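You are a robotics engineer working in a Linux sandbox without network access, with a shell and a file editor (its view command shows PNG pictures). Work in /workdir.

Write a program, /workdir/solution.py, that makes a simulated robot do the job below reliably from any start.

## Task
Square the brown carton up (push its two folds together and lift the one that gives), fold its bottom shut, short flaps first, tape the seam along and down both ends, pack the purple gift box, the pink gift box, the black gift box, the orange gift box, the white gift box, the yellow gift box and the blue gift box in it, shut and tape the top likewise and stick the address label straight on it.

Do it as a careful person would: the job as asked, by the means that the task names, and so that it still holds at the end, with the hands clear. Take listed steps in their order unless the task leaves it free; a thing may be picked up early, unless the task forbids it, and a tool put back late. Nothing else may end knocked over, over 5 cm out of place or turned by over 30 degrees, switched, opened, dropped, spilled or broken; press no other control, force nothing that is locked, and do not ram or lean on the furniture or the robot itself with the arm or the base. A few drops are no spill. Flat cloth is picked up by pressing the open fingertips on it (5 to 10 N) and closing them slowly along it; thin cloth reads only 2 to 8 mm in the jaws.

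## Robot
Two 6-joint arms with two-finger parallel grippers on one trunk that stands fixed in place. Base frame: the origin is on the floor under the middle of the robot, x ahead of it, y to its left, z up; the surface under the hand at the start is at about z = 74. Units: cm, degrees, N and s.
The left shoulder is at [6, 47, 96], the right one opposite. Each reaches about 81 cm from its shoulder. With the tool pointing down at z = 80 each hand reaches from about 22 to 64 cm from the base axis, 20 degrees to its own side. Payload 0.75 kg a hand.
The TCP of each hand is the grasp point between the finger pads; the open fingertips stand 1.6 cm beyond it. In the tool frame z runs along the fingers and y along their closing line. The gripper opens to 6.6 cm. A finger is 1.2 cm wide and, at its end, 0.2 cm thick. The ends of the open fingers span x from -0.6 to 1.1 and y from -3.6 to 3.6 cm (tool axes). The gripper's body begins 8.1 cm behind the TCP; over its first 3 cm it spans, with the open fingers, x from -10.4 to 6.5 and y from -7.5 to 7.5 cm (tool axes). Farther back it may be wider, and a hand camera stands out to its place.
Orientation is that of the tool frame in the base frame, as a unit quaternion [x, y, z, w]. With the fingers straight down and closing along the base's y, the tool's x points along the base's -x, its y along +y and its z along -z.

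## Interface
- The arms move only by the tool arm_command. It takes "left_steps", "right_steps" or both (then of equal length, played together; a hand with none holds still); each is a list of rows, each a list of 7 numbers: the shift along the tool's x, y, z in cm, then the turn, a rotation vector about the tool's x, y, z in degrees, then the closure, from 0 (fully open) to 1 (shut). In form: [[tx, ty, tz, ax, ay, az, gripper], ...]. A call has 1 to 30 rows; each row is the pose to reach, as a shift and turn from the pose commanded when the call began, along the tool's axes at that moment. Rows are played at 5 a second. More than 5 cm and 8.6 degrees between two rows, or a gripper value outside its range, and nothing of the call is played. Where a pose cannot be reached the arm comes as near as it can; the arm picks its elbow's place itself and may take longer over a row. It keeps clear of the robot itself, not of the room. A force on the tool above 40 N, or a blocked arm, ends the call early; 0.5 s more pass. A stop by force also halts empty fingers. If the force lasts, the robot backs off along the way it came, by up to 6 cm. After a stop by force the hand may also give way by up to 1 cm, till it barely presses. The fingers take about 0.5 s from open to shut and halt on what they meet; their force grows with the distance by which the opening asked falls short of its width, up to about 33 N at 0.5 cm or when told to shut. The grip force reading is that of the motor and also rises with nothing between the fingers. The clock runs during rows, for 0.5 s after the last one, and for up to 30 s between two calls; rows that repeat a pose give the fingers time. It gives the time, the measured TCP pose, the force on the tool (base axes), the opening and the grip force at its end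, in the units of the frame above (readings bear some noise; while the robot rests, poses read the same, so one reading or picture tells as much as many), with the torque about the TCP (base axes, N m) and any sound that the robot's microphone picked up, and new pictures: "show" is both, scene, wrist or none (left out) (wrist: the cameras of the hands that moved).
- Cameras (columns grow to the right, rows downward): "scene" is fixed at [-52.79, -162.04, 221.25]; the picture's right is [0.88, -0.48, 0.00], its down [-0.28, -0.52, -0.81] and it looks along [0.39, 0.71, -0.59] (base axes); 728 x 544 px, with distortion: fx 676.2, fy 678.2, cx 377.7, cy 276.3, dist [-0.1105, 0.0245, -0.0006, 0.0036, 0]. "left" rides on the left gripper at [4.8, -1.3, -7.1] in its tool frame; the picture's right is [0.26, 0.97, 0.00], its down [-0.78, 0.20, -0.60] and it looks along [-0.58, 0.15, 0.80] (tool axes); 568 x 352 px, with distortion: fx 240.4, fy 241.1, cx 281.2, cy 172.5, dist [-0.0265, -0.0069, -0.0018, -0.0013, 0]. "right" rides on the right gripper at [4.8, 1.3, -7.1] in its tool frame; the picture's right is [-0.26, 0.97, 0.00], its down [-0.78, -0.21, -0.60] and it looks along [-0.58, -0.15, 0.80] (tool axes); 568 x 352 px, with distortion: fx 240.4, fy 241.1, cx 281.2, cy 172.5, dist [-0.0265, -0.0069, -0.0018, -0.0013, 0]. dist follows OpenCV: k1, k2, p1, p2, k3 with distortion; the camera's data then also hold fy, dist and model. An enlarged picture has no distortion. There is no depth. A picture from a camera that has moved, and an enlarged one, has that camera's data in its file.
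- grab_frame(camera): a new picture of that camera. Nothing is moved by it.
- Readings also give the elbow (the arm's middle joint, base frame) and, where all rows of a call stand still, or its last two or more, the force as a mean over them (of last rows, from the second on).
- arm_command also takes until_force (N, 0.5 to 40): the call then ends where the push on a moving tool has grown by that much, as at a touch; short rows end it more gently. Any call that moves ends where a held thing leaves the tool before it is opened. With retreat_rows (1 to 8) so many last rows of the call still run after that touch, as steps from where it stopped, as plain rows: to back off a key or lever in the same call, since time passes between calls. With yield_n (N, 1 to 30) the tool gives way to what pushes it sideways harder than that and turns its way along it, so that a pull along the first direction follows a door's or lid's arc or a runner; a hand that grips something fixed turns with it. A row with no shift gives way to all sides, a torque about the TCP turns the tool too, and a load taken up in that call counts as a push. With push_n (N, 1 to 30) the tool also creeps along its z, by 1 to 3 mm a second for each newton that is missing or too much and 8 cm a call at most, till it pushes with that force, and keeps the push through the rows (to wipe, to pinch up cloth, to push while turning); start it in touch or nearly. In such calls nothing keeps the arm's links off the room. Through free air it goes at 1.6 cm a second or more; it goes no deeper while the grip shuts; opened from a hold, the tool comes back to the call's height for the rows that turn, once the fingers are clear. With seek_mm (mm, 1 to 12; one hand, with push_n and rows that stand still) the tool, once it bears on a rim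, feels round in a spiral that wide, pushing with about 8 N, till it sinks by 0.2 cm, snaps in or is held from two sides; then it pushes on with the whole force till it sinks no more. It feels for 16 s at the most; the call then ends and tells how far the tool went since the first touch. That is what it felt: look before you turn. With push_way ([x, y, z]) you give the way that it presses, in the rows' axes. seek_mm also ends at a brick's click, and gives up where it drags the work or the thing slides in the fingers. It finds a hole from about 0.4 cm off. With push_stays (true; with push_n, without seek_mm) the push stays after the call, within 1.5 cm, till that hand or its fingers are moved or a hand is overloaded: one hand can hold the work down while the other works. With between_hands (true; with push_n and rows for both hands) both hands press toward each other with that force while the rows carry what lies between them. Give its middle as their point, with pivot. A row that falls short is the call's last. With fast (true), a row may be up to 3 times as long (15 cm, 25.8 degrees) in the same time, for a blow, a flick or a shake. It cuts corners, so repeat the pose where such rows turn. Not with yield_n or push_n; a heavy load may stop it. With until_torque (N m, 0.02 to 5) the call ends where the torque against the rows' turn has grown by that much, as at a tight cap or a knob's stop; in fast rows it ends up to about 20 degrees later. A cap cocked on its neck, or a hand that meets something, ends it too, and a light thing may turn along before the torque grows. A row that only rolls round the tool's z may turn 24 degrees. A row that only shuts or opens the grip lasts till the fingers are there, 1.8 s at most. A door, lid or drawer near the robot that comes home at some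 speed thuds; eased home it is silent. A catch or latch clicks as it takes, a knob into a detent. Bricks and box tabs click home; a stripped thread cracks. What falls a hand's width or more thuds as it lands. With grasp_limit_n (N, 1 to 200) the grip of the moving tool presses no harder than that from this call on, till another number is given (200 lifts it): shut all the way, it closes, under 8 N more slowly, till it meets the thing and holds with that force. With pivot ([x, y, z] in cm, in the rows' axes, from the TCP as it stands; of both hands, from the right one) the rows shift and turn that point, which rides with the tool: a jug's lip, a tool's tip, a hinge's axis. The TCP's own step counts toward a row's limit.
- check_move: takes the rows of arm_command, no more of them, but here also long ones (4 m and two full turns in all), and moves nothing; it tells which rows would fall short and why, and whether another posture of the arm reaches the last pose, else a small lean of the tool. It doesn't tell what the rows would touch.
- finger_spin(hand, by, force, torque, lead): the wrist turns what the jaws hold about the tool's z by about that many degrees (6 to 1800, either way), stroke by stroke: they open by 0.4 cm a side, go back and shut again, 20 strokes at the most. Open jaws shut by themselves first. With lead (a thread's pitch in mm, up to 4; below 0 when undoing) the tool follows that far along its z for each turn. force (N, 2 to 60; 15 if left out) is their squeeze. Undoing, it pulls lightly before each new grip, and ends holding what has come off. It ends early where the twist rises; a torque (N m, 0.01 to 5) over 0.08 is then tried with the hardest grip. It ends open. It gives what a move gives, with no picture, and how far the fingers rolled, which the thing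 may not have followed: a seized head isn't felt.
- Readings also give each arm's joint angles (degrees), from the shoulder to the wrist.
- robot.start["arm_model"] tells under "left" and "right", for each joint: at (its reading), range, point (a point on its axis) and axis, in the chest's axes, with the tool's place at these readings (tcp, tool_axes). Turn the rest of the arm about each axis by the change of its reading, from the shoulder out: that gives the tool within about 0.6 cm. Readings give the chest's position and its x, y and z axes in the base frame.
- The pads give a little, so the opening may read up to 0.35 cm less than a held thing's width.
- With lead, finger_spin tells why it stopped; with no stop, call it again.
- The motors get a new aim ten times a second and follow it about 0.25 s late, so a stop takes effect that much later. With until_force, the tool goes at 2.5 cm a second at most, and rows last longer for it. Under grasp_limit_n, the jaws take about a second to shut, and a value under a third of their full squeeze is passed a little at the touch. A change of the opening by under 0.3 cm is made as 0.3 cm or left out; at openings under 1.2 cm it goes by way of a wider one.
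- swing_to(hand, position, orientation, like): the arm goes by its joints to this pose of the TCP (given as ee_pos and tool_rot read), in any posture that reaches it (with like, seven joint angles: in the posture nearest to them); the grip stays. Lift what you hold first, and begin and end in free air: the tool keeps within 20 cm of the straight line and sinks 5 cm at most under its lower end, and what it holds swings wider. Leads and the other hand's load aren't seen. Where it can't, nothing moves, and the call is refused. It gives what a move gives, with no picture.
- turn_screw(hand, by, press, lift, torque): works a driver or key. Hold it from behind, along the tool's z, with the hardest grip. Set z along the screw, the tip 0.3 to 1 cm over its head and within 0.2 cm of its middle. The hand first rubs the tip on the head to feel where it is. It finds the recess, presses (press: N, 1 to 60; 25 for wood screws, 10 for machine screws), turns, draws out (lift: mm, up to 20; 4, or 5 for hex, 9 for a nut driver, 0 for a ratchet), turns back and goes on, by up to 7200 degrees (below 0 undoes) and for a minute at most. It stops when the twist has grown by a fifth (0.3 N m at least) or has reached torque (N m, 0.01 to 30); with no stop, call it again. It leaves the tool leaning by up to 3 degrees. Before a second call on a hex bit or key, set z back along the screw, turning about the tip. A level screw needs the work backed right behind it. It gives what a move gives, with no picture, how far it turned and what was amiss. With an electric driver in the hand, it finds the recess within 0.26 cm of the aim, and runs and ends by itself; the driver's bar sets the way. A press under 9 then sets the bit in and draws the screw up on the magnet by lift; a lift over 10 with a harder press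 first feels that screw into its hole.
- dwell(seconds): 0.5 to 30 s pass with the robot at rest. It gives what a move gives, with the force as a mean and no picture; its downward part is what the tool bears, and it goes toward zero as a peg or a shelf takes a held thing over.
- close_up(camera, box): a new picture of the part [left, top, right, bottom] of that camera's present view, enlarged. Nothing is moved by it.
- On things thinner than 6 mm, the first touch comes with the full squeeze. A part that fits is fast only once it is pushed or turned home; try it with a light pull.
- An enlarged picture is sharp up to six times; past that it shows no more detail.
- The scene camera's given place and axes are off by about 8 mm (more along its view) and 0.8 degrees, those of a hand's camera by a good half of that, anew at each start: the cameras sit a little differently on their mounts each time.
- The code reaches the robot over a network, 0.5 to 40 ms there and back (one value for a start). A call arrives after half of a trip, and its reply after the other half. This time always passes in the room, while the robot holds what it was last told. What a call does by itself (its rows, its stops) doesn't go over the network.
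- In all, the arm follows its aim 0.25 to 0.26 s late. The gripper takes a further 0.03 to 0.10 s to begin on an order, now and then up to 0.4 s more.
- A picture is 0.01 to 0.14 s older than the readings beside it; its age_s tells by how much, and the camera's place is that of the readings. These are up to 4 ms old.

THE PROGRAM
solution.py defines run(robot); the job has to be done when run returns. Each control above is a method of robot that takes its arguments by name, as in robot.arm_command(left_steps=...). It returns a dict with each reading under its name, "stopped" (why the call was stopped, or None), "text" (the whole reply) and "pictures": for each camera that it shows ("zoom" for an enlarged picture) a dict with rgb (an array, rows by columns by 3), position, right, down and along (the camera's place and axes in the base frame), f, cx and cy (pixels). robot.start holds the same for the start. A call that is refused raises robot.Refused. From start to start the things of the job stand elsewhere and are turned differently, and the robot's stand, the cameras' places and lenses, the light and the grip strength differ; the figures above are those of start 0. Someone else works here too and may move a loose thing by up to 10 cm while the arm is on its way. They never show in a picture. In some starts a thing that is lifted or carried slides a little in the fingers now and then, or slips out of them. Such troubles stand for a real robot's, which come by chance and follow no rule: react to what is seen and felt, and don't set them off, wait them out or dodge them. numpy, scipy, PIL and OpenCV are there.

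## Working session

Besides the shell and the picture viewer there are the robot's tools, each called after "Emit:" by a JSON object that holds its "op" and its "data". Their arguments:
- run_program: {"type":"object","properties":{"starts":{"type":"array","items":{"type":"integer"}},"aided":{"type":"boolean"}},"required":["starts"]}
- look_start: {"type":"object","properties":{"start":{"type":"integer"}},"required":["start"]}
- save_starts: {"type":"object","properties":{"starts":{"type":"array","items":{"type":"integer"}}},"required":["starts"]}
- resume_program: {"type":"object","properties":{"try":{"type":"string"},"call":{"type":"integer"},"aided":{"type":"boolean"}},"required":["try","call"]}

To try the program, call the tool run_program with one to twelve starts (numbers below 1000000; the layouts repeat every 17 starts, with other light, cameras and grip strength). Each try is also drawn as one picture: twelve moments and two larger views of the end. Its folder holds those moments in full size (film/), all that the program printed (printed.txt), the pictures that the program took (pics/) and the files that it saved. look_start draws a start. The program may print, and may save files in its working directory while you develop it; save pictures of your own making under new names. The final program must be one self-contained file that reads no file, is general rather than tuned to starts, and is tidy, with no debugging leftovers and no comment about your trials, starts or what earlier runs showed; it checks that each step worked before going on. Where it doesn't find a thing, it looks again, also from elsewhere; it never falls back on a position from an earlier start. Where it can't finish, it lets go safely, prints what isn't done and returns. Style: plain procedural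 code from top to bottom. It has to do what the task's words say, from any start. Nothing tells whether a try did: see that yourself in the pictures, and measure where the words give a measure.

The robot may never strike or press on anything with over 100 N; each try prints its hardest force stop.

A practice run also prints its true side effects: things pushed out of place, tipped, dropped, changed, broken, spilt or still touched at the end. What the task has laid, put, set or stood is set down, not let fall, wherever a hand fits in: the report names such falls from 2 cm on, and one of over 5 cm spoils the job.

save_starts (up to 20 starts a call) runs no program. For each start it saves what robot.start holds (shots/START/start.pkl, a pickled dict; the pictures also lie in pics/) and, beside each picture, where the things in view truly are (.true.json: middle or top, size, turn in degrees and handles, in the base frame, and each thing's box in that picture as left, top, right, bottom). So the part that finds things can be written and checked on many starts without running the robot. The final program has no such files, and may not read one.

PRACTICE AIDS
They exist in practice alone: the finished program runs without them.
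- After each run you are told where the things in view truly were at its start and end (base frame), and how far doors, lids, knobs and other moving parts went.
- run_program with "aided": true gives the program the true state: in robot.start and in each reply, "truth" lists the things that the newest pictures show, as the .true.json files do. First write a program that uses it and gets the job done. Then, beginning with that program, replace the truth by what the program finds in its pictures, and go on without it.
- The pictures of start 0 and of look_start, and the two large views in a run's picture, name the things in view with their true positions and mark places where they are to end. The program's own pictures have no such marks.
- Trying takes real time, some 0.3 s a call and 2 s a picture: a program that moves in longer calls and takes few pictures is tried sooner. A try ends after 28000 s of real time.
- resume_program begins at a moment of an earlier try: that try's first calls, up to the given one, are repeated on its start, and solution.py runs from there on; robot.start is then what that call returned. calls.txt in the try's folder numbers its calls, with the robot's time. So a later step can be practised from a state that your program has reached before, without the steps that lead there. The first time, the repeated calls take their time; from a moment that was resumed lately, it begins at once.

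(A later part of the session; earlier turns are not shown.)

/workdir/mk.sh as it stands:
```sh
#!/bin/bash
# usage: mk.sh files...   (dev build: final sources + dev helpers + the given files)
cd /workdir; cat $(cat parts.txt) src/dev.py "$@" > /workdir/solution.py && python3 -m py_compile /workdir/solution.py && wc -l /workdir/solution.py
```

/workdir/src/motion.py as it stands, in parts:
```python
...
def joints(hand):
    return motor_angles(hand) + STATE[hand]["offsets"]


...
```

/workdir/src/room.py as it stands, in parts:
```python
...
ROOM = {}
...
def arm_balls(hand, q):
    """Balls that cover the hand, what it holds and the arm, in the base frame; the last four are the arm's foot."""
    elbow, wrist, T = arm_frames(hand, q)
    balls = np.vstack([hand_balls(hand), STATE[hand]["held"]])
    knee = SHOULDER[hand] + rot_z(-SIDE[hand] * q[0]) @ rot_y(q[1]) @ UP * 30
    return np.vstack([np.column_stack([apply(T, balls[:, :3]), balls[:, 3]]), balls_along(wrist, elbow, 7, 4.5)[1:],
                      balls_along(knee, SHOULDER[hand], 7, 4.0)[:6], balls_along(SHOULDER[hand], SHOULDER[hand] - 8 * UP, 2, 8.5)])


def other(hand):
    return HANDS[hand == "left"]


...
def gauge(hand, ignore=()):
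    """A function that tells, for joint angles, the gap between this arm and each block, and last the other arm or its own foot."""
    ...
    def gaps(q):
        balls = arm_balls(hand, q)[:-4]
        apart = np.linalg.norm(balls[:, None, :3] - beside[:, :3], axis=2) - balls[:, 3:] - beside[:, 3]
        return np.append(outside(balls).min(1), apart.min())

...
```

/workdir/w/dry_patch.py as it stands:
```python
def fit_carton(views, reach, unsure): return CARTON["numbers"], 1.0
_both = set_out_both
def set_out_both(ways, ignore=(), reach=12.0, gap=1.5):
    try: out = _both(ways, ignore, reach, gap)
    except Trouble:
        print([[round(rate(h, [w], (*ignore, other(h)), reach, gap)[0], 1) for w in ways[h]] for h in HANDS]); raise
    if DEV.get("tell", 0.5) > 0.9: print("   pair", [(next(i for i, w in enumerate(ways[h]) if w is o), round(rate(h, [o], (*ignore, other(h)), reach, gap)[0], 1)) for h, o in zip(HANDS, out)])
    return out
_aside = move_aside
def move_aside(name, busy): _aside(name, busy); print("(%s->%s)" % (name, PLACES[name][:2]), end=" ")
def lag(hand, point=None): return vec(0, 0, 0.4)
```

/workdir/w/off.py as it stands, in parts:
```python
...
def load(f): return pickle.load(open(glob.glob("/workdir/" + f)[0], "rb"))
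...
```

```bash
cd /workdir; cat src/survey.py
```

```text
# ---------------------------------------------------------------- looking and finding

GIFTS = ("purple", "pink", "black", "orange", "white", "yellow", "blue")
MODELS = dict({name: gift_solids for name in GIFTS}, carton=flat_solids, gun=lying_gun_solids, feeder=feeder_solids, easel=easel_solids)
PLACES = {}
GREY = vec(-0.18, 0.28)
TINTS = dict(purple=(0.19, 0.86, -0.3), pink=(0.18, 0.42, 0.2), black=(-0.15, 0.27, -1.0), orange=(0.42, -0.55, -0.25),
             white=(-0.19, 0.3, 0.4), yellow=(-0.13, -0.6, 0.2), blue=(-0.4, 0.8, -0.1))
OUTLINES = dict(gun=(5.0, range(-180, 180, 4), 1.0), feeder=(7.4, range(-180, 180, 4), 0.95), carton=(1.1, range(-130, -49, 2), 0.7))
RIG_SPREAD = vec(0.8, 0.8, 1.5, 0.9, 0.9, 0.9, *[0.4, 0.4, 0.6, 2.0, 2.0, 2.2, 0.6, 0.4, 0.3, 0.4, 0.4, 0.7, 0.6, 0.6, 0.6] * 2)
CELL = 0.25
PLAN = np.stack(np.meshgrid(np.arange(16, 84, CELL), np.arange(-66, 60, CELL), [0.0], indexing="ij"), -1)[:, :, 0]


def look(hand):
    return view_of(call("grab_frame", camera=hand)["pictures"][hand], hand)


def zoom(point, radius):
    """An enlarged picture of the scene camera around this point."""
    whole = dict(STATE["scene"], eye=eye_of(STATE["scene"]))
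    size = vec(*whole["rgb"].shape[1::-1])
    half = np.minimum(size / size[1] * radius * scale_at(whole, point), size / 2 - 1)
    middle = np.clip(project(whole, point)[0], half, size - 1 - half)
    box = np.round([middle - half, middle + half]).astype(int).ravel().tolist()
    return view_of(call("close_up", camera="scene", box=box)["pictures"]["zoom"])


def peek(hand, target, bearing=0.0, tilt=15.0, roll=0.0, distance=30.0):
    """Aims the hand's camera at the target, leaning `tilt` toward a bearing counted from the shoulder's, and takes a picture."""
    outward = bearing_of(target - SHOULDER[hand])
    ways = []
    for share, more, further in [(s, m, f) for s, m in ((1, 0), (0.6, 0), (0.6, 15), (0.3, 30), (0, 45)) for f in (0, -5, 6)]:
        along = unit(lean(heading(outward + bearing * SIDE[hand]), tilt * share) + heading(outward) * np.tan(np.radians(more)))
        point = MOUNT[hand][:3, 3] + unit((-0.25, 0, 1)) * (distance + further)
        ways.append([put(point, target, facing(hand, target, along, roll * SIDE[hand]))])
    set_out(hand, ways, reach=8.0, gap=BERTH)
    return look(hand)


def stand_aside(hand, points):
    """Parks the arm where it hides the fewest of these points from the scene camera."""
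    eye, gaps = eye_of(STATE["scene"])[:3, 3], gauge(hand)
    lines = (points - eye) / np.linalg.norm(points - eye, axis=1)[:, None]

    def cost(q):
        balls = arm_balls(hand, q)
        centres = balls[:, :3] - eye
        covered = ((centres ** 2).sum(1) - (lines @ centres.T) ** 2 < balls[:, 3] ** 2).any(1)
        return covered.mean() + sweep(joints(hand), q) / 2000

    parks = [vec(waist, shoulder, pitch - shoulder, 0, 175 - pitch, 0) for waist in (-30, -10, 10, 35)
             for shoulder in (-50, -25, 0) for pitch in (60, 80, 100)]
    travel(hand, min((q for q in parks if gaps(q).min() > BERTH), key=cost, default=joints(hand)))


def landmarks(view):
    """The lines of sight, in the camera's frame, of small features in the picture, and a code for each."""
    grey = cv2.createCLAHE(2.0, (4, 4)).apply(cv2.cvtColor(view["rgb"], cv2.COLOR_RGB2GRAY))
    free = cv2.resize(cv2.erode((view["arms"] > 900).astype(np.uint8), None), grey.shape[::-1], interpolation=cv2.INTER_NEAREST)
    points, codes = cv2.SIFT_create(900, contrastThreshold=0.02, enable_precise_upscale=True).detectAndCompute(grey, free)
    return rays(dict(view, eye=np.eye(4)), [point.pt for point in points]), np.sqrt(codes / codes.sum(1)[:, None])


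def crossings(views, pairs, lines):
    """For pairs of lines of sight: by how many pixels they miss each other, how far out, and where."""
    eyes, focals = (np.array(values)[pairs] for values in zip(*[(view["eye"], min(view["focal"][0], 600)) for view in views]))
    ways, base = np.einsum("nkij,nkj->nki", eyes[..., :3, :3], lines), eyes[:, 1, :3, 3] - eyes[:, 0, :3, 3]
    across = np.cross(ways[:, 0], ways[:, 1])
    sines = np.linalg.norm(across, axis=1) + 1e-9
    ranges = np.einsum("nki,ni->nk", np.cross(base[:, None], ways[:, ::-1]), across) / sines[:, None] ** 2
    gaps = (base * across).sum(1) / sines / (np.linalg.norm(ranges / focals, axis=1) + 1e-9)
    return gaps, ranges, eyes[:, 0, :3, 3] + ranges[:, :1] * ways[:, 0]


def pair_up(views):
    """The features that two views share: the numbers of the views, and the two lines of sight."""
    marks, found = [landmarks(view) for view in views], []
    for i, (lines, codes) in enumerate(marks):
        for j, (other_lines, other_codes) in enumerate(marks[:i] if views[i]["hand"] else []):
            unlike = 1 - codes @ other_codes.T
            best, least = unlike.argmin(1), np.partition(unlike, 1, axis=1)
            sure = (least[:, 0] < 0.64 * least[:, 1]) & (unlike.argmin(0)[best] == np.arange(len(codes)))
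            found += [(i, j, *lines[k], *other_lines[best[k]]) for k in np.flatnonzero(sure)]
    pairs, lines = np.array(found)[:, :2].astype(int), np.array(found)[:, 2:].reshape(-1, 2, 3)
    gaps, ranges, points = crossings(views, pairs, lines)
    keep = (np.abs(gaps) < 40) & (ranges > 8).all(1) & (np.abs(points - (55, -10, 88)) < (50, 100, 35)).all(1)
    return pairs[keep], lines[keep]


def rig(views, errors):
    """Puts these errors of the scene camera, the arms and their cameras into force."""
    mount_cameras()
    MOUNT["scene"] = STATE["scene"]["given"] @ nudge(errors[:6]) @ inv(STATE["scene"]["given"])
    for hand, numbers in zip(HANDS, errors[6:36].reshape(2, 15)):
        STATE[hand]["offsets"], MOUNT[hand] = numbers[:6], MOUNT[hand] @ nudge(numbers[9:])
        SHOULDER[hand] = SHOULDER_PLAN * (1, SIDE[hand], 1) + numbers[6:9]
    for view in views:
        view["eye"] = eye_of(view)


def plan_edges(views, height, others, cells):
    """The edges that the views agree on at this height over the table, on a part of the plan."""
    points, sums, weights = PLAN[cells] + (TABLE + height) * UP, 0.0, 3.0
    for view in views:
        pixels, seen = sight(view, points.reshape(-1, 3))
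        coarse = points[::3, ::3]
        behind = hidden(coarse.reshape(-1, 3), view["eye"][:3, 3], others, skin=-0.3).reshape(coarse.shape[:2])
        seen = seen.reshape(points.shape[:2]) & ~behind.repeat(3, 0).repeat(3, 1)[:len(points), :points.shape[1]]
        offsets = view["eye"][:3, 3] - points
        sharpness = np.minimum(view["focal"][0] * offsets[..., 2] / (offsets ** 2).sum(2), 5).astype(np.float32)
        weight = cv2.erode(seen.astype(np.uint8), np.ones((7, 7))) * sharpness ** 2
        sums = sums + edge_maps(sample(view["tone"], pixels.reshape(points.shape[:2] + (2,))), 1) * weight
        weights = weights + weight
    return sums / weights / 255


def spot(views, model, height, yaws, others, near=(50, 0), reach=70, count=1):
    """The likeliest places of a thing, by the outline of its top faces at about this height; each with its score."""
    rims = [(a, b) for solid in model(0, 0, 0) for a, b in zip(solid.reshape(-1, 3), np.roll(solid, -1, 1).reshape(-1, 3))
            if abs(a[2] - TABLE - height) + abs(b[2] - TABLE - height) < 1.6]
    marks = np.array([(a + (b - a) * (k + 0.5) / n, b - a) for a, b in rims for n in [int(np.ceil(np.linalg.norm(b - a) / 0.9))] for k in range(n)])
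    rim = int(np.linalg.norm(marks[:, 0, :2], axis=1).max() / CELL) + 2
    middle = (np.asarray(near[:2]) - PLAN[0, 0, :2]) / CELL
    cells = tuple(slice(max(0, int(m - reach / CELL) - rim), int(m + reach / CELL) + rim) for m in middle)
    maps = np.pad(plan_edges(views, height, others, cells), ((0, 0), (rim, rim), (rim, rim)))
    rows, columns = PLAN[cells].shape[:2]
    best, headings = np.zeros((rows, columns)), np.zeros((rows, columns))
    for yaw in yaws:
        points, along = (marks @ rot_z(yaw).T).transpose(1, 0, 2)
        scores = sum(maps[sector, i:i + rows, j:j + columns]
                     for sector, (i, j, _) in zip(sectors_of(along[:, 1::-1]), np.round(points / CELL).astype(int) + rim)) / len(marks)
        best, headings = np.maximum(best, scores), np.where(scores > best, yaw, headings)
    best[np.linalg.norm(PLAN[cells][..., :2] - near[:2], axis=2) > reach] = 0
    found = []
    for _ in range(count):
        cell = np.unravel_index(best.argmax(), best.shape)
        found.append((vec(*PLAN[cells][cell][:2], headings[cell]), best[cell]))
        best[np.linalg.norm(PLAN[cells] - PLAN[cells][cell], axis=2) < 4] = 0
    return found


def seeing(views, place, others=()):
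    """The views that show this place best."""
    point = vec(*place[:2], TABLE + 3.9)
    views = [view for view in views if sight(view, point)[1][0] and not hidden(point[None], view["eye"][:3, 3], others)[0]]
    return sorted(views, key=lambda view: -scale_at(view, point) * unit(view["eye"][:3, 3] - point)[2])[:6]


def tints_at(view, points):
    """Redness, blueness and lightness at those of these points that show, and whether each is free of glare."""
    pixels, seen = sight(view, points)
    colours = view["tone"][pixels[seen, 1].round().astype(int), pixels[seen, 0].round().astype(int)] ** 2
    logs = np.log(colours + 4)
    return np.column_stack([logs[:, 0] - logs[:, 1], logs[:, 2] - logs[:, 1], logs.mean(1)]), colours.max(1, initial=0) < 250


def is_brown(tints):
    return (tints[:, 0] > 0.03) & (tints[:, 1] < -0.12)


def gift_tint(views, place, others):
    """The tint of a gift box, set against the table's."""
    T, found, weights = flat_pose(*place), [], []
    skin = [rot_z(90 * k) @ point for k in range(4) for point in ((1.8, 1.8, 3.8), (1.9, 0, 3.8), (2.5, -1.3, 2.4), (2.5, 1.3, 2.4))]
    for view in views:
        points = apply(T, skin)
        tints, fair = tints_at(view, points[~hidden(points, view["eye"][:3, 3], gift_solids(*place) + list(others))])
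        table = tints_at(view, PLAN[30:200:8, 56:-56:8].reshape(-1, 3) + TABLE * UP)[0]
        brown = table[is_brown(table)]
        found.append(tints - (np.median(brown, 0) if len(brown) > 10 else vec(0.2, -0.35, 5.0)))
        weights.append(0.15 + fair)
    return np.average(np.vstack(found), 0, np.concatenate(weights))


def unlikeness(tint, colour):
    """How far a tint is from the colour, which may show paler or deeper."""
    hue, light = np.array(TINTS[colour][:2]) - GREY, TINTS[colour][2]
    depth = np.clip((tint[:2] - GREY) @ hue / (hue @ hue), 0.6, 1.6)
    off = (tint[:2] - GREY - depth * hue) / (0.07 + 0.1 * depth * np.linalg.norm(hue))
    return np.sqrt(off @ off + ((tint[2] - light) / 0.35) ** 2)


def find_gifts(views, names, others, near=(50, 0), reach=70):
    """The places of those of these gift boxes that show."""
    boxes = []
    for rough, score in spot(views, gift_solids, GIFT[2], range(0, 90, 6), others, near, reach, len(names) + 5):
        best = seeing(views, rough, others)
        if best and score > 0.25:
            place, _, share = fit_edges(best, lambda x: gift_solids(*x), rough, (1, 1, 10), (4, 3, 2), others=others)
            boxes.append((place, score + share, gift_tint(best, place, others)))
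    merits = np.array([[score - 0.12 * unlikeness(tint, name) for _, score, tint in boxes] + [0.8] * len(names) for name in names])
    return {names[i]: boxes[k][0] for i, k in zip(*linear_sum_assignment(merits, maximize=True)) if k < len(boxes)}


def find(views, name, others, near=(50, 0), reach=70, yaws=None):
    """The place of the tape gun, the feeder, the flat carton or the easel, or None."""
    height, turns, least = OUTLINES[name]
    found = []
    for rough, score in spot(views, MODELS[name], height, yaws or turns, others, near, reach, 3):
        place, _, share = fit_edges(views, lambda x: MODELS[name](*x), rough, (1, 1, 5), (4, 3, 2), others=others)
        found.append((score + share, place, score))
    merit, place, _ = max(found, key=lambda item: item[0])
    return place if merit > least else None


def find_things(views):
    """Notes the places of the things that show, the large ones first, since they hide the others."""
    rough = search(views, easel_solids, varied(vec(68, -4, 0), 2, range(-24, 25, 4)), 16, 1.5)[0]
    rough = search(views, easel_solids, varied(rough, 2, range(-3, 4)), 2, 0.5)[0]
    PLACES.clear()
    PLACES["easel"] = fit_edges(views, lambda x: easel_solids(*x), rough, (1, 1, 3))[0]
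    for name in ("feeder", "gun", "carton"):
        others = solids_at(PLACES) + ROOM["stand"]
        PLACES.update(find_gifts(views, GIFTS, others) if name == "carton" else {})
        place = find(views, name, others)
        PLACES.update({} if place is None else {name: place})


def solids_at(places):
    return [solid for name, place in places.items() for solid in MODELS[name](*place)]


def calibrate(views):
    """Learns how the arms and the cameras are off from what the views share, finds the things, and fits all of it at once."""
    errors = np.zeros(36)
    rig(views, errors)
    pairs, lines = pair_up(views)

    def misses(numbers):
        rig(views, numbers)
        return crossings(views, pairs, lines)[0]

    def model(numbers):
        rig(views, numbers)
        PLACES.update(zip(list(PLACES), numbers[36:].reshape(-1, 3)))
        return solids_at(PLACES)

    for width in (20, 12, 8, 5, 3, 2, 1.5, 1, 1):
        errors = improve(misses, errors, np.zeros(36), RIG_SPREAD, 2 / (width ** 2 + 1), [width] * 4)[0]
    rig(views, errors)
    find_things(views)
    places = np.concatenate(list(PLACES.values()))
    return fit_edges(views, model, np.concatenate([errors, places]), np.concatenate([RIG_SPREAD, [3, 3, 5] * len(PLACES)]),
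                     (4, 3, 2, 2), others=ROOM["stand"], ties=lambda: crossings(views, pairs, lines)[0])[2]


def front_edge(views):
    """How far ahead of the robot the table's top begins."""
    rows = PLAN[:90:2, 160:-160:8] + TABLE * UP
    brown = [np.concatenate([is_brown(tints_at(view, row[~hidden(row, view["eye"][:3, 3], ROOM["stand"] + solids_at(PLACES))])[0])
                             for view in views]) for row in rows]
    balance = np.cumsum([0.0] + [0.5 - row.mean() if len(row) else 0.0 for row in brown])
    return rows[0, 0, 0] + 2 * CELL * balance.argmax()


def note(name, place):
    """Notes where a thing is, for the eyes and for the arms."""
    PLACES[name] = place
    ROOM[name], T = MODELS[name](*place), flat_pose(*place[:3])
    if name == "gun":
        ROOM[name] = [block(T, (-15.4, -3, 0), (-2, -0.4, 4.6)), block(T, (9, -6.4, 0), (15.4, -0.5, 5.6))]
        ROOM[name] += [block(T @ pose(ROLL, rot_z(30 * k)), (-5.3, -1.5, 0), (5.3, 1.5, 5.4)) for k in range(6)]
    if name == "easel":
        ROOM[name].append(block(T, (7, -21, 0), (15, 21, 13)))


def survey():
    """Looks at the table from many sides, finds everything and learns how the arms and cameras are off."""
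    ROOM["unseen"] = [block(np.eye(4), (10, -90, 70), (90, 60, TABLE + 8)), block(pose((57, 0, TABLE), rot_y(26)), (0, -38, 0), (20, 28, 32))]
    for hand in HANDS:
        stand_aside(hand, PLAN[28:228:16, 46:-30:16].reshape(-1, 3) + TABLE * UP)
    views = [view_of(call("grab_frame", camera="scene")["pictures"]["scene"])]
    views += [zoom(vec(x, y, TABLE + 2), 23) for x, y in ((42, 35), (42, 0), (50, -38))]
    styles = ((0, 5, 0), (0, 25, -60), (70, 35, 70), (150, 25, 100), (-60, 30, 20), (-70, 30, -100), (0, 25, 0), (100, 35, -70))
    spots = dict(left=((30, 36), (50, 42), (36, 28), (42, 32), (52, 18), (40, 10), (38, 0), (34, 14)),
                 right=((32, -46), (62, -42), (44, -42), (48, -46), (56, -18), (42, -14), (38, -4), (36, -20)))
    for hand in HANDS:
        park = joints(hand)
        views += [peek(hand, vec(*spot_, TABLE + 2), *style) for spot_, style in zip(spots[hand], styles)]
        travel(hand, park)
    for more in ((), ((64, 40), (70, -42), (26, 20), (26, -30)), ((70, 25), (56, -55), (40, 50), (28, -2), (56, 5))):
        for hand in HANDS:
            park = joints(hand)
            views += [peek(hand, vec(x, y, TABLE + 2), tilt=25) for x, y in more if y * SIDE[hand] > 0]
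            travel(hand, park) if more else None
        if calibrate(views) > 0.4 and len(PLACES) == len(MODELS):
            break
    else:
        raise Trouble("could not make out the %s" % (", ".join(name for name in MODELS if name not in PLACES) or "table"))
    del ROOM["unseen"]
    STATE["edge"] = front_edge(views)
    for name, place in PLACES.items():
        note(name, place)
    for hand in HANDS:
        swing(hand, joints(hand))
```

```bash
cd /workdir; cat src/vision.py; cat w/off.py
```

```text
# ---------------------------------------------------------------- pictures and solids

MOUNT = {}


def view_of(picture, hand=None):
    """A picture with its camera, and how far off the arms are in each part of it."""
    view = dict(rgb=picture["rgb"], tone=np.sqrt(cv2.GaussianBlur(picture["rgb"].astype(np.float32), (0, 0), 0.7)), hand=hand,
                given=pose(picture["position"], np.column_stack([picture["right"], picture["down"], picture["along"]])),
                focal=vec(picture["f"], picture.get("fy", picture["f"])), centre=vec(picture["cx"], picture["cy"]),
                dist=np.asarray(picture.get("dist", np.zeros(5)), float), motors=hand and motor_angles(hand))
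    view["eye"] = eye_of(view)
    balls = np.vstack([arm_balls(side, joints(side)) for side in HANDS])
    centres, grid = balls[:, :3] - view["eye"][:3, 3], np.indices(view["rgb"][::4, ::4].shape[:2])[::-1]
    ranges = np.linalg.norm(centres, axis=1)
    ahead = rays(view, grid.reshape(2, -1).T * 4 + 1.5) @ centres.T
    hit = (ahead > 0) & (ranges ** 2 - ahead ** 2 < balls[:, 3] ** 2) & (ranges > balls[:, 3] + 2.5)
    view["arms"] = np.where(hit, ahead, 999).min(1).reshape(grid.shape[1:])
    return view


def eye_of(view):
    """Where the camera of this view truly was, as far as is known."""
    hand = view["hand"]
    if hand is None:
        return MOUNT["scene"] @ view["given"]
    return arm_frames(hand, view["motors"] + STATE[hand]["offsets"])[2] @ MOUNT[hand]


def mount_cameras():
    MOUNT["scene"] = np.eye(4)
    for hand in HANDS:
        s = SIDE[hand]
        MOUNT[hand] = pose((4.8, -1.3 * s, -7.1), tool_axes((-0.576, 0.153 * s, 0.803), (-0.776, 0.205 * s, -0.596)))


def project(view, points):
    local = apply(inv(view["eye"]), np.atleast_2d(points))
    x, y = np.clip(local[:, :2] / np.maximum(local[:, 2:], 0.1), -1.7, 1.7).T
    k1, k2, p1, p2, k3 = view["dist"]
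    r2 = x * x + y * y
    gain = 1 + r2 * (k1 + r2 * (k2 + r2 * k3))
    bent = np.column_stack([x * gain + 2 * p1 * x * y + p2 * (r2 + 2 * x * x), y * gain + p1 * (r2 + 2 * y * y) + 2 * p2 * x * y])
    return bent * view["focal"] + view["centre"]


def rays(view, pixels):
    matrix = np.array([[view["focal"][0], 0, view["centre"][0]], [0, view["focal"][1], view["centre"][1]], [0, 0, 1]])
    flat = cv2.undistortPoints(np.asarray(pixels, float).reshape(-1, 1, 2), matrix, view["dist"])[:, 0]
    lines = np.column_stack([flat, np.ones(len(flat))]) @ view["eye"][:3, :3].T
    return lines / np.linalg.norm(lines, axis=1)[:, None]


def sight(view, points):
    """The pixels of these points, and which of them lie in the picture and clear of the arms."""
    pixels, offsets = project(view, points), np.atleast_2d(points) - view["eye"][:3, 3]
    size = vec(*view["rgb"].shape[1::-1])
    inside = (pixels > 3).all(1) & (pixels < size - 4).all(1) & (offsets @ view["eye"][:3, 2] > 1)
    pixels = pixels * inside[:, None]
    return pixels, inside & (np.linalg.norm(offsets, axis=1) < view["arms"][pixels[:, 1].astype(int) // 4, pixels[:, 0].astype(int) // 4])


def sample(image, pixels):
    grid = pixels.reshape(-1, pixels.shape[-2], 2).astype(np.float32)
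    values = cv2.remap(image, grid[..., 0], grid[..., 1], cv2.INTER_LINEAR, borderMode=cv2.BORDER_REPLICATE)
    return values.reshape(pixels.shape[:-1] + image.shape[2:])


def faces_of(solid):
    """Outward normals and offsets: the sides, then the lower and the upper face."""
    low, high = solid
    cap = np.cross(low[1] - low[0], low[2] - low[1])
    normals = np.vstack([np.cross(np.roll(low, -1, 0) - low, high - low), -cap, cap])
    normals /= np.linalg.norm(normals, axis=1)[:, None]
    return normals, (normals * np.vstack([low, low[0], high[0]])).sum(1)


def hidden(points, eye, solids, skin=0.06):
    """Which points lie behind these solids."""
    out = np.zeros(len(points), bool)
    for solid in solids:
        normals, offsets = faces_of(solid)
        start, rate = normals @ eye - offsets + skin, (points - eye) @ normals.T
        cross = -start / np.where(np.abs(rate) < 1e-9, 1e-9, rate)
        enter = np.where(rate < 0, cross, 0).max(1)
        out |= np.maximum(enter, 0) < np.where(rate >= 0, cross, 1).min(1).clip(max=1)
    return out


def edge_marks(solids, view, spacing, others=()):
    """Marks along the edges that show: the two corners (counted through all solids) that each lies between, and how far along."""
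    eye, marks, first = view["eye"][:3, 3], [], 0
    for solid in solids:
        normals, offsets = faces_of(solid)
        seen, k = normals @ eye > offsets, solid.shape[1]
        for i in range(k):
            j = (i + 1) % k
            for a, b, shows in ((i, j, seen[i] or seen[k]), (k + i, k + j, seen[i] or seen[k + 1]),
                                (j, k + j, seen[i] != seen[j] if k > 8 else seen[i] or seen[j])):
                if shows:
                    marks.append((first + a, first + b))
        first += 2 * k
    corners, pairs = corners_of(solids), np.array(marks)
    lengths = np.linalg.norm(project(view, corners[pairs[:, 0]]) - project(view, corners[pairs[:, 1]]), axis=1)
    counts = np.clip(np.round(lengths / spacing), lengths > spacing / 4, 40).astype(int)
    pairs, shares = np.repeat(pairs, counts, 0), np.concatenate([(np.arange(n) + 0.5) / max(n, 1) for n in counts])
    points = marked(corners, (pairs, shares))
    keep = ~hidden(points, eye, list(solids) + list(others))
    return pairs[keep], shares[keep]


def corners_of(solids):
    return np.concatenate([solid.reshape(-1, 3) for solid in solids])


def marked(corners, marks, further=0.0):
    pairs, shares = marks
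    return corners[pairs[:, 0]] + (shares[:, None] + further) * (corners[pairs[:, 1]] - corners[pairs[:, 0]])


def edge_profiles(view, corners, marks, reach):
    """For each mark its pixel, the edge's normal there, and the colour contrast at steps along that normal."""
    pixels = project(view, marked(corners, marks))
    along = project(view, marked(corners, marks, 0.01)) - pixels
    along /= np.maximum(np.linalg.norm(along, axis=1), 1e-9)[:, None]
    normals, steps = along[:, ::-1] * (1, -1), np.arange(-reach - 1, reach + 1.01, 0.5)
    lines = pixels[:, None] + normals[:, None] * steps[None, :, None]
    tones = sum(sample(view["tone"], lines + along[:, None] * k) for k in (-1.5, 0, 1.5)) / 3
    return pixels, normals, steps[1:-1], np.linalg.norm(tones[:, 2:] - tones[:, :-2], axis=2)


def match_edges(view, corners, marks, reach):
    """For each mark the nearest strong edge in the picture: a pixel on it, its normal and how much it counts."""
    pixels, normals, steps, contrast = edge_profiles(view, corners, marks, reach)
    peaks = (contrast[:, 1:-1] >= contrast[:, 2:]) & (contrast[:, 1:-1] >= contrast[:, :-2])
    merit = peaks * np.sqrt(contrast[:, 1:-1]) * np.exp(-0.7 * (steps[1:-1] / reach) ** 2)
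    best, rows = merit.argmax(1) + 1, np.arange(len(pixels))
    before, peak, after = (contrast[rows, best + k] for k in (-1, 0, 1))
    shift = steps[best] + np.clip(0.25 * (before - after) / np.minimum(before - 2 * peak + after, -1e-6), -0.5, 0.5)
    return pixels + normals * shift[:, None], normals, np.clip((peak - 0.12) / 0.4, 0, 1) * (merit.max(1) > 0)


def improve(misses, x, start, spread, trust, widths):
    """One robust step of least squares from x, with `start` and `spread` as what is known beforehand.
    Returns the new numbers, their standard errors and the misses that are left."""
    miss = misses(x)
    slopes = np.column_stack([(misses(x + 0.01 * step) - miss) / 0.01 for step in np.diag(spread)])
    change = np.zeros(len(x))
    for width in widths:
        weights = trust / (1 + ((miss + slopes @ change) / width) ** 2) ** 2 / 4
        stiffness = slopes.T @ (slopes * weights[:, None]) + np.eye(len(x))
        change = -np.linalg.solve(stiffness, slopes.T @ (weights * miss) + (x - start) / spread)
    return x + change * spread, np.sqrt(np.diag(np.linalg.inv(stiffness))) * spread, miss + slopes @ change


def fit_edges(views, model, start, spread, reaches=(8, 5, 3, 2), spacing=7, others=(), ties=list):
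    """Moves the numbers of a model till its edges lie on those in the views. `model` gives the solids, and may move the
    views' cameras; `ties` gives further misses. Returns the numbers, their standard errors and the share of the marks that found an edge."""
    x, spread = np.array(start, float), np.asarray(spread, float)
    eyes = [view["eye"] for view in views]
    for reach in reaches:
        solids, found = model(x), []
        corners = corners_of(solids)
        for view, eye in zip(views, eyes):
            placed = dict(view, eye=eye)
            marks = edge_marks(solids, placed, spacing, others)
            seen = sight(placed, marked(corners, marks))[1]
            if seen.any():
                marks = marks[0][seen], marks[1][seen]
                found.append((view, marks, *match_edges(placed, corners, marks, reach)))
        if not found:
            return x, spread, 0.0

        def misses(numbers):
            moved = corners_of(model(numbers))
            return np.concatenate([((project(view, marked(moved, marks)) - pixels) * normals).sum(1)
                                   for view, marks, pixels, normals, _ in found] + [ties()])

        trust = np.concatenate([item[4] for item in found] + [np.ones(len(ties()))])
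        widths = np.geomspace(max(reach, 3 * np.median(np.abs(misses(x)))), max(0.7, reach / 5), 7)
        x, errors, left = improve(misses, x, start, spread, trust, widths)
        model(x)
        eyes = [view["eye"] for view in views]
    return x, errors, np.mean((np.abs(left) < 1.2) & (trust > 0.3))


def edge_maps(tone, slack):
    """How strong an edge there is within `slack` pixels, from 0 to 255, for each of eight directions across it."""
    dx, dy = (cv2.Sobel(cv2.GaussianBlur(tone, (0, 0), 0.6), -1, *order) / 8 for order in ((1, 0), (0, 1)))
    xx, xy, yy = (np.einsum("ijk,ijk->ij", a, b) for a, b in ((dx, dx), (dx, dy), (dy, dy)))
    across = [np.sqrt(np.abs(xx * c * c + 2 * xy * c * s + yy * s * s))
              for c, s, _ in (heading(22.5 * k).tolist() for k in range(8))]
    clear = (np.maximum(across[k] - 1.5 * across[k - 4] - 0.03, 0) for k in range(8))
    kernel = cv2.getStructuringElement(cv2.MORPH_ELLIPSE, (2 * slack + 1,) * 2)
    return np.array([cv2.GaussianBlur(cv2.dilate((255 * c / (c + 0.15)).astype(np.uint8), kernel), (0, 0), 0.5 * slack + 0.3) for c in clear])


def sectors_of(along):
    return np.round(np.arctan2(along[:, 0], -along[:, 1]) / np.pi * 8).astype(int) % 8


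def scale_at(view, point):
    """Pixels to a centimetre at this point."""
    return view["focal"][0] / max(5.0, (point - view["eye"][:3, 3]) @ view["eye"][:3, 2])


def edge_scores(view, maps, solids, moves, spacing, others):
    """For each of these shifts of the solids, the summed strength of the picture's edges at theirs; and the number of marks."""
    corners = corners_of(solids)
    marks = edge_marks(solids, view, spacing, others)
    points = marked(corners, marks)
    sectors = sectors_of(project(view, marked(corners, marks, 0.01)) - project(view, points))
    pixels, seen = sight(view, (points + moves[:, None]).reshape(-1, 3))
    columns, rows = np.round(pixels).astype(int).T
    strengths = maps[np.tile(sectors, len(moves)), rows, columns] / 255
    return ((strengths - 0.2) * seen).reshape(len(moves), -1).sum(1), len(points)


def disc(reach, step):
    line = np.arange(-np.floor(reach / step), np.floor(reach / step) + 1) * step
    return np.array([(x, y, 0) for x in line for y in line if np.hypot(x, y) <= reach])


def search(views, model, guesses, reach, step=0.4, others=()):
    """Tries each guess at the model's numbers, shifted over the table within reach. Gives the best numbers and their score."""
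    moves, shapes, sums, counts = disc(reach, step), [model(*guess) for guess in guesses], 0.0, 1.0
    for view in views:
        pixels = step * scale_at(view, shapes[0][0][1, 0])
        maps = edge_maps(view["tone"], int(round(pixels / 2)))
        scores = [edge_scores(view, maps, solids, moves, max(5.0, 2 * pixels), others) for solids in shapes]
        sums, counts = sums + np.array([score for score, _ in scores]), counts + np.array([[count] for _, count in scores])
    k, m = np.unravel_index(np.argmax(sums / counts), sums.shape)
    return vec(*(guesses[k][:2] + moves[m, :2]), *guesses[k][2:]), (sums / counts)[k, m]


def varied(numbers, index, changes):
    return [numbers + change * np.eye(len(numbers))[index] for change in changes]


def nudge(numbers):
    """The pose of a shift and a rotation vector."""
    return pose(numbers[:3], from_rotvec(numbers[3:6]))


def flat_pose(x, y, yaw, z=TABLE):
    return pose((x, y, z), rot_z(yaw))
import sys, pickle, glob, json
for f in open("/workdir/parts.txt").read().split(): exec(open("/workdir/" + f).read())
from PIL import Image
np.set_printoptions(precision=2, suppress=True, linewidth=200)
def load(f): return pickle.load(open(glob.glob("/workdir/" + f)[0], "rb"))
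def tlist(t): return t["things"] if isinstance(t, dict) else t
def overlay(view, solids, scale=2, box=None, colour=(0, 255, 0), others=(), im=None):
    if im is None: im = cv2.resize(view["rgb"], None, fx=scale, fy=scale, interpolation=cv2.INTER_CUBIC)
    P, ok = sight(view, marked(corners_of(solids), edge_marks(solids, view, 5 / scale * 2, others)))
    for p in P[ok]:
        cv2.circle(im, tuple(np.round((p + 0.5) * scale - 0.5).astype(int).tolist()), 1, colour, -1)
    if box is not None: im = im[int(box[1] * scale):int(box[3] * scale), int(box[0] * scale):int(box[2] * scale)]
    return im
def mosaic(ims, cols, f="/workdir/w/m.png"):
    h = max(i.shape[0] for i in ims); w = max(i.shape[1] for i in ims)
    M = np.zeros((h * ((len(ims) + cols - 1) // cols), w * cols, 3), np.uint8)
    for k, i in enumerate(ims): M[k // cols * h:k // cols * h + i.shape[0], k % cols * w:k % cols * w + i.shape[1]] = i
    Image.fromarray(M).save(f)

def fresh():
    mount_cameras()
    for h in HANDS: STATE[h] = dict(offsets=np.zeros(6), held=np.zeros((0, 4))); SHOULDER[h] = SHOULDER_PLAN * (1, SIDE[h], 1)
def stored(f):
    p = load(f) if not f.startswith("/") else pickle.load(open(f, "rb"))
    STATE["reply"] = {h + "_joint angles": np.insert(p["q"][h], 2, 0) for h in HANDS} | {h + "_grip_width": p["w"][h] for h in HANDS}
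    v = view_of(p, {"l": "left", "r": "right"}.get(f.split("/")[-1][0])); v["file"] = f.split("/")[-1][:-4]; v["truth"] = p.get("truth"); v["slack"] = p.get("slack")
    return v
def start_view(s, cam="scene"):
    st = load("shots/%d/start.pkl" % s); STATE["reply"] = st
    return view_of(st["pictures"][cam], None if cam == "scene" else cam)
def start_truth(s):
    T = {t["name"]: t for c in ("scene", "left", "right") for t in tlist(json.load(open("/workdir/shots/%d/pics/000_%s.true.json" % (s % 17, c))))}
    if "brown carton" not in T:
        n, off = next((n, o) for n, o in (("brown carton back wall", 17), ("brown carton left wall", -3.5)) if n in T)
        yaw = np.degrees(np.arctan2(*T[n]["axis"][1::-1])) + 90 - 360
        T["brown carton"] = dict(centre=T[n]["centre"] - off * heading(yaw), yaw=wrap(yaw))
    for a, b, k in (("address label", "label feeder", 2.6), ("label feeder", "address label", -2.6)):
        if a in T: T.setdefault(b, dict(centre=T[a]["centre"] + k * heading(T[a]["yaw"] + 90), yaw=T[a]["yaw"]))
    return {n.replace(" gift box", "").replace("brown ", "").replace("red tape ", "").replace("label feeder", "feeder").replace("address ", ""): vec(*t["centre"][:2], t["yaw"]) for n, t in T.items() if "yaw" in t and "centre" in t}
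def run_views(d): return [stored(f) for f in sorted(glob.glob("/workdir/runs/%s/[lrzS][0-9]*.pkl" % d), key=lambda f: f[-7:])]
def shade(v):
    im = v["rgb"].copy(); m = cv2.resize((v["arms"] < 900).astype(np.uint8), im.shape[1::-1], interpolation=cv2.INTER_NEAREST) > 0
    im[m] = im[m] * 0.7 + (70, 0, 0); return im
fresh()
COL = ("purple", "pink", "black", "orange", "white", "yellow", "blue")
def recall(f):
    """A saved view with the calibration and room that were in force."""
    f = glob.glob("/workdir/runs/" + f + ".pkl")[0]; c = pickle.load(open(f, "rb"))["cal"]
    for d, k in ((MOUNT, "mount"), (SHOULDER, "shoulder"), (PLACES, "places"), (ROOM, "room")): d.clear(); d.update(c[k])
    CARTON.update(c.get("carton", {}))
    for h in HANDS: STATE[h].update(offsets=c["offsets"][h], held=c["held"][h])
    return stored(f)
def crop(im, v, point, cm, size=300):
    p = project(v, point)[0] * im.shape[0] / v["rgb"].shape[0]; r = cm * scale_at(v, point) * im.shape[0] / v["rgb"].shape[0]
    return cv2.warpAffine(im, np.array([[size / 2 / r, 0, size / 2 - p[0] * size / 2 / r], [0, size / 2 / r, size / 2 - p[1] * size / 2 / r]]), (size, size))
```

```bash
cd /workdir; ./mk.sh; time OMP_NUM_THREADS=1 python3 w/dry.py 'square(); stand_up(workplace()); crease_short_flaps(); fold_long_flaps()'; python3 - <<'E'
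import pickle,glob,numpy as np
np.set_printoptions(precision=0,suppress=True,linewidth=250)
for f in sorted(glob.glob('/workdir/w/lay/*.pkl')):
    c=pickle.load(open(f,'rb')); print(f[-6:],round(c['edge'],1),' '.join('%s%s'%(k[:3],np.round(v).astype(int).tolist()) for k,v in c['places'].items()))
E
```

```text
1594 /workdir/solution.py
start 0 TROUBLE the left arm has no free way ['square', 'make_room', 'move_aside', 'move_aside', 'set_', 'set_gift', 'travel', 'route']
start 4 (orange->[36. 32.]) (black->[42. 42.]) TROUBLE the left arm has no free way ['stand_up', 'set_out', 'travel', 'route']
start 9 (purple->[46. 42.]) TROUBLE the left arm has no free way ['square', 'set_out', 'travel', 'route']
start 12 (purple->[36. 52.]) TROUBLE the left arm has no free way ['square', 'set_out', 'travel', 'route']
start 13 TROUBLE the right arm has no free way ['square', 'make_room', 'move_aside', 'move_aside', 'set_', 'set_gift', 'travel', 'route']
start 15 (black->[36. 52.]) TROUBLE the left arm has no free way ['stand_up', 'set_out', 'travel', 'route']
start 16 (pink->[54. 44.]) [[np.float64(-0.0), np.float64(-0.0), np.float64(-0.0), np.float64(-0.1), np.float64(-0.0), np.float64(-0.0), np.float64(-0.0), np.float64(-0.1)], [-9.0, -9.0, np.float64(-1.0), np.float64(-0.8), -9.0, -9.0, np.float64(-0.9), np.float64(-0.9)]]
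TROUBLE the hands cannot get there together ['crease_short_flaps', 'set_out_both', 'set_out_both']
/0.pkl 16.0 eas[60, -6, -3] fee[51, 31, -94] gun[35, -34, -7] pur[23, 26, 29] pin[36, 22, 34] bla[25, 36, 8] ora[34, 44, 82] whi[58, -39, -2] yel[52, -47, 14] blu[42, -47, 81] car[34, 3, -77]
12.pkl 16.0 eas[59, -7, 0] fee[49, 31, -90] gun[35, -33, 2] pur[25, 24, 37] pin[43, 42, 13] bla[54, 21, -1] ora[27, 45, 21] whi[28, -44, 82] yel[57, -47, 51] blu[34, -54, 11] car[35, 8, -90]
13.pkl 20.0 eas[69, 4, 3] fee[57, 34, -80] gun[40, -24, -6] pur[33, 40, 51] pin[50, 49, 22] bla[41, 31, 34] ora[26, 31, 27] whi[37, -37, 72] yel[54, -1, 48] blu[61, -40, 83] car[35, 13, -95]
15.pkl 25.0 eas[70, -7, 5] fee[64, 27, -52] gun[45, -31, -23] pur[45, 44, 57] pin[32, 40, 14] bla[36, 31, 37] ora[44, 32, 4] whi[56, -50, 71] yel[37, -50, 69] blu[76, -33, 75] car[41, 12, -63]
16.pkl 23.0 eas[63, -2, -16] fee[66, 30, -97] gun[38, -25, -1] pur[35, 35, 42] pin[24, 7, 83] bla[45, 51, 66] ora[30, 48, 65] whi[73, -33, 28] yel[51, -41, 69] blu[62, -38, 65] car[42, 14, -100]
/4.pkl 29.5 eas[74, -12, 0] fee[64, 26, -90] gun[51, -38, 2] pur[34, 19, 81] pin[54, 35, 4] bla[51, 22, 58] ora[42, 23, 63] whi[42, -54, 76] yel[56, -57, 32] blu[69, -55, 67] car[50, 3, -90]
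/9.pkl 19.5 eas[66, -13, 6] fee[51, 26, -53] gun[41, -36, 9] pur[29, 26, 83] pin[26, 41, 48] bla[38, 23, 57] ora[35, 36, 26] whi[36, -49, 50] yel[48, -56, 13] blu[26, -51, 78] car[31, 3, -70]
real	0m5.140s
user	0m4.815s
sys	0m0.203s
```

View /workdir/start0/pics/000_scene.png

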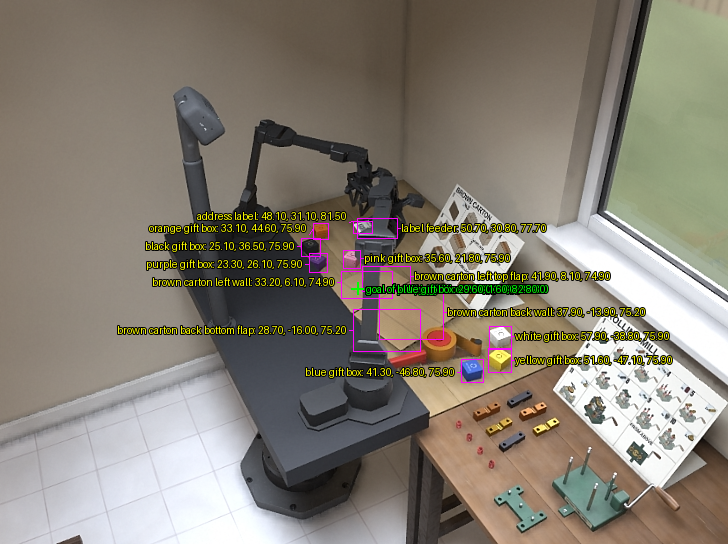

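```bash
cd /workdir; cat >> w/dry_patch.py <<'E'
_route = route
def why(hand, q, ignore=()):
    names = [n for n, s in ROOM.items() if n not in ignore for _ in s] + ["arm"]
    g = gauge(hand, ignore)(q)
    return [(names[i], round(float(g[i]), 1)) for i in np.argsort(g)[:3]]
def route(hand, first, last):
    try: return _route(hand, first, last)
    except Trouble:
        print("\n  route", hand, first.round(), why(hand, first), last.round(), why(hand, last), "other", joints(other(hand)).round()); raise
E
OMP_NUM_THREADS=1 python3 w/dry.py 'square(); stand_up(workplace()); crease_short_flaps(); fold_long_flaps()' 0 4 9 12 13 15
```

```text
start 0 
  route left [  54.    6.  128.   -5.   55. -109.] [('stand', 1.4), ('arm', 2.5), ('black', 6.1)] [ -1.  19. 106.   0.  55. -90.] [('arm', 2.5), ('table', 7.9), ('feeder', 8.5)] other [ 34.   8. 108.   0.  58.  -2.]
TROUBLE the left arm has no free way ['square', 'make_room', 'move_aside', 'move_aside', 'set_', 'set_gift', 'travel', 'route', 'route']
start 4 (orange->[36. 32.]) (black->[42. 42.]) 
  route left [45.  5. 95.  2. 46. -3.] [('arm', 2.5), ('far', 9.9), ('walls', 10.2)] [  74.   14.  124. -116.   55.   57.] [('arm', 2.5), ('far', 2.8), ('lefthand', 5.6)] other [45. 21. 64.  1. 75. -2.]
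TROUBLE the left arm has no free way ['stand_up', 'set_out', 'travel', 'route', 'route']
start 9 (purple->[46. 42.]) 
  route left [  7.  21. 105.   0.  54.  -0.] [('arm', 2.5), ('purple', 4.6), ('feeder', 7.7)] [ 46.   6. 132.  33.  20. 127.] [('arm', 2.5), ('stand', 6.9), ('black', 7.8)] other [ 36.   9. 107.   0.  59.  -2.]
TROUBLE the left arm has no free way ['square', 'set_out', 'travel', 'route', 'route']
start 12 (purple->[36. 52.]) 
  route left [ -9.   6. 128.   0.  45.  -0.] [('arm', 2.5), ('purple', 4.6), ('table', 8.4)] [ 32.   7. 130.  42.  35.  89.] [('arm', 2.5), ('feeder', 8.1), ('stand', 9.1)] other [ 44.   6. 110.   0.  58.  -2.]
TROUBLE the left arm has no free way ['square', 'set_out', 'travel', 'route', 'route']
start 13 
  route right [43. 52. 54.  4. 44. -7.] [('arm', 2.5), ('carton', 6.6), ('table', 6.9)] [  7.  11. 126.  -0.  14.   0.] [('arm', 2.5), ('white', 7.7), ('table', 7.9)] other [ 39.  -8. 107.   0.  76.  -2.]
TROUBLE the right arm has no free way ['square', 'make_room', 'move_aside', 'move_aside', 'set_', 'set_gift', 'travel', 'route', 'route']
start 15 (black->[36. 52.]) 
  route left [ 42. -25. 138.   7.  23.  -9.] [('arm', 2.5), ('far', 8.0), ('walls', 8.1)] [ 91.  15. 124. -93.  75.  56.] [('stand', 1.0), ('far', 2.3), ('arm', 2.5)] other [55. 28. 51.  1. 80. -2.]
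TROUBLE the left arm has no free way ['stand_up', 'set_out', 'travel', 'route', 'route']
```

```bash
cd /workdir; python3 - <<'E'
import re
s=open('src/room.py').read()
s=s.replace("balls = arm_balls(hand, q)[:-4]","balls = arm_balls(hand, q)[:-5]").replace("the last four are the arm's foot","the last five are the arm's foot")
open('src/room.py','w').write(s)
E
./mk.sh; OMP_NUM_THREADS=1 python3 w/dry.py 'square(); stand_up(workplace()); crease_short_flaps(); fold_long_flaps()'; cat w/e39.py | head -80
```

```text
1594 /workdir/solution.py
start 0 (purple->[46. 48.]) (pink->[56. 44.])    [stand_up left merit -0.15 #5 q [  94   10  135 -119   63 -110]]
TROUBLE the left hand cannot reach [ 40.   7. 103.] ['stand_up', 'move', 'move', 'plan_rows', 'next_row']
start 4 (orange->[36. 32.]) (black->[42. 42.]) [[np.float64(-0.0), np.float64(-0.0), np.float64(-0.1), np.float64(-0.0), np.float64(-0.0), np.float64(-0.1), np.float64(-0.1), np.float64(-0.1)], [-9.0, -9.0, -9.0, -9.0, -9.0, -9.0, -9.0, -9.0]]
TROUBLE the hands cannot get there together ['crease_short_flaps', 'set_out_both', 'set_out_both']
start 9 (purple->[46. 42.])    [stand_up left merit -2.62 #3 q [ 105   22  112  -88   79 -129]]
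TROUBLE the left hand cannot get there ['stand_up', 'set_out', 'choose']
start 12 (purple->[36. 52.]) [[np.float64(-0.0), np.float64(-0.0), np.float64(-0.0), np.float64(-0.0), np.float64(-0.0), np.float64(-0.0), np.float64(-0.0), np.float64(-0.1)], [-9.0, -9.0, np.float64(-1.0), np.float64(-0.8), -9.0, -9.0, np.float64(-0.9), np.float64(-0.9)]]
TROUBLE the hands cannot get there together ['crease_short_flaps', 'set_out_both', 'set_out_both']
start 13 (yellow->[ 48. -42.]) (black->[36. 52.]) [[np.float64(-0.0), np.float64(-0.0), np.float64(-0.0), np.float64(-0.0), np.float64(-0.0), np.float64(-0.0), np.float64(-0.0), np.float64(-0.1)], [-9.0, -9.0, np.float64(-1.0), np.float64(-0.8), -9.0, -9.0, np.float64(-0.9), np.float64(-0.9)]]
TROUBLE the hands cannot get there together ['crease_short_flaps', 'set_out_both', 'set_out_both']
start 15 (black->[36. 52.]) [[np.float64(-0.0), np.float64(-0.0), np.float64(-0.0), np.float64(-0.0), np.float64(-0.0), np.float64(-0.0), np.float64(-0.0), np.float64(-0.1)], [-9.0, -9.0, np.float64(-1.0), np.float64(-0.8), -9.0, -9.0, np.float64(-0.9), np.float64(-0.9)]]
TROUBLE the hands cannot get there together ['crease_short_flaps', 'set_out_both', 'set_out_both']
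start 16 (pink->[54. 44.]) [[np.float64(-0.0), np.float64(-0.0), np.float64(-0.0), np.float64(-0.0), np.float64(-0.0), np.float64(-0.0), np.float64(-0.0), np.float64(-0.1)], [-9.0, -9.0, np.float64(-1.0), np.float64(-0.8), -9.0, -9.0, np.float64(-0.9), np.float64(-0.9)]]
TROUBLE the hands cannot get there together ['crease_short_flaps', 'set_out_both', 'set_out_both']

def arc(C, n, angles_, r, along=0.0, side=1):
    """Tip places on a flap; n inward (carton axes); side=+1 pushes from outside, -1 from inside."""
    half, z = (12.15, 4.7) if n[0] else (8.7, 5.05)
    hinge = apply(C, vec(0, 0, z) - half * n + along * np.abs(n[[1, 0, 2]])); n = C[:3, :3] @ n
    return [hinge + r * (UP * np.cos(a) + n * np.sin(a)) + 0.5 * side * (UP * np.sin(a) - n * np.cos(a)) for a in np.radians(angles_)]

def trial(robot):
    resume(robot, 66, 226)
    C = pose((35.1, -2.9, 79.23), rot_z(-56)); X, Y = vec(1, 0, 0), vec(0, 1, 0); x, y = C[:3, 0], C[:3, 1]
    W = {}
    A = np.arange(25, -86, -10)
    for h in HANDS:
        s = SIDE[h]
        def way(flip):
            w = [put(TIP, p, tool_axes(unit(lean(-s * y, 8) + 0.2 * x * (h == "left")), flip * x)) for p in arc(C, -s * Y, A, 6.5, -3.0, -1)]
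            return [shifted(w[0], 7 * UP)] + w
        W[h], q = choose(h, [way(1), way(-1)]); STATE[h]["grip"] = 1.0
    for h in HANDS:
        W[h] = [shifted(T, 0) for T in W[h]]
    move(left=shifted(goal("left"), 8 * UP + 12 * y))
    # one after the other into the opening
    for h in HANDS:
        q = best_posture(h, W[h])[0]; swing(h, shifted(W[h][3], 7 * UP), q)
    L, R = W["left"], W["right"]
    move(left=L[2:], right=R[2:], cm=1.0); show("left"); show("right"); angles(C[:3, 3], 28)
    move(left=shifted(L[-1], 16 * UP), right=shifted(R[-1], 16 * UP)); angles(C[:3, 3], 28)
    checkpoint()
    A = np.arange(-20, 171, 10)
    for h in HANDS:
        s = SIDE[h]; n = s * x
        R0 = tool_axes(-UP, turn(UP, 45 * s) @ -x)
        w = [put(TIP, p, turn(np.cross(n, UP), np.interp(a, [0, 90, 165], [30, 20, -12 if h == "right" else 20])) @ R0) for a, p in zip(A, arc(C, s * X, np.minimum(A, 170 if h == "right" else 100), 6.0 if h == "right" else 5.0, 4.0))]
        W[h], q = choose(h, [[shifted(w[0], 8 * UP)] + w]); swing(h, W[h][0], q)
    L, R = W["left"], W["right"]
    move(left=L[1:], right=R[1:], cm=1.0); show("left"); show("right"); angles(C[:3, 3], 28); call("dwell", seconds=10)
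    move(right=R[11:][::-1] + [shifted(R[11], UP * 12 + x * 5)]); angles(C[:3, 3], 28)
    checkpoint()
    A = np.arange(-70, 101, 10)
    def way(flip):
        w = [put(TIP, p, tool_axes(lean(y, 46), flip * x)) for p in arc(C, Y, A, 6.5, -1.0)]
        return [shifted(w[0], -5 * y + 10 * UP), shifted(w[0], -5 * y)] + w
    R, q = choose("right", [way(-1), way(1)]); swing("right", shifted(R[0], 6 * UP), q)
    for a, b in ((0, 8), (8, 13), (13, 20)):
        move(right=R[a:b], cm=1.2); show("right"); angles(C[:3, 3], 28)
    checkpoint()
```

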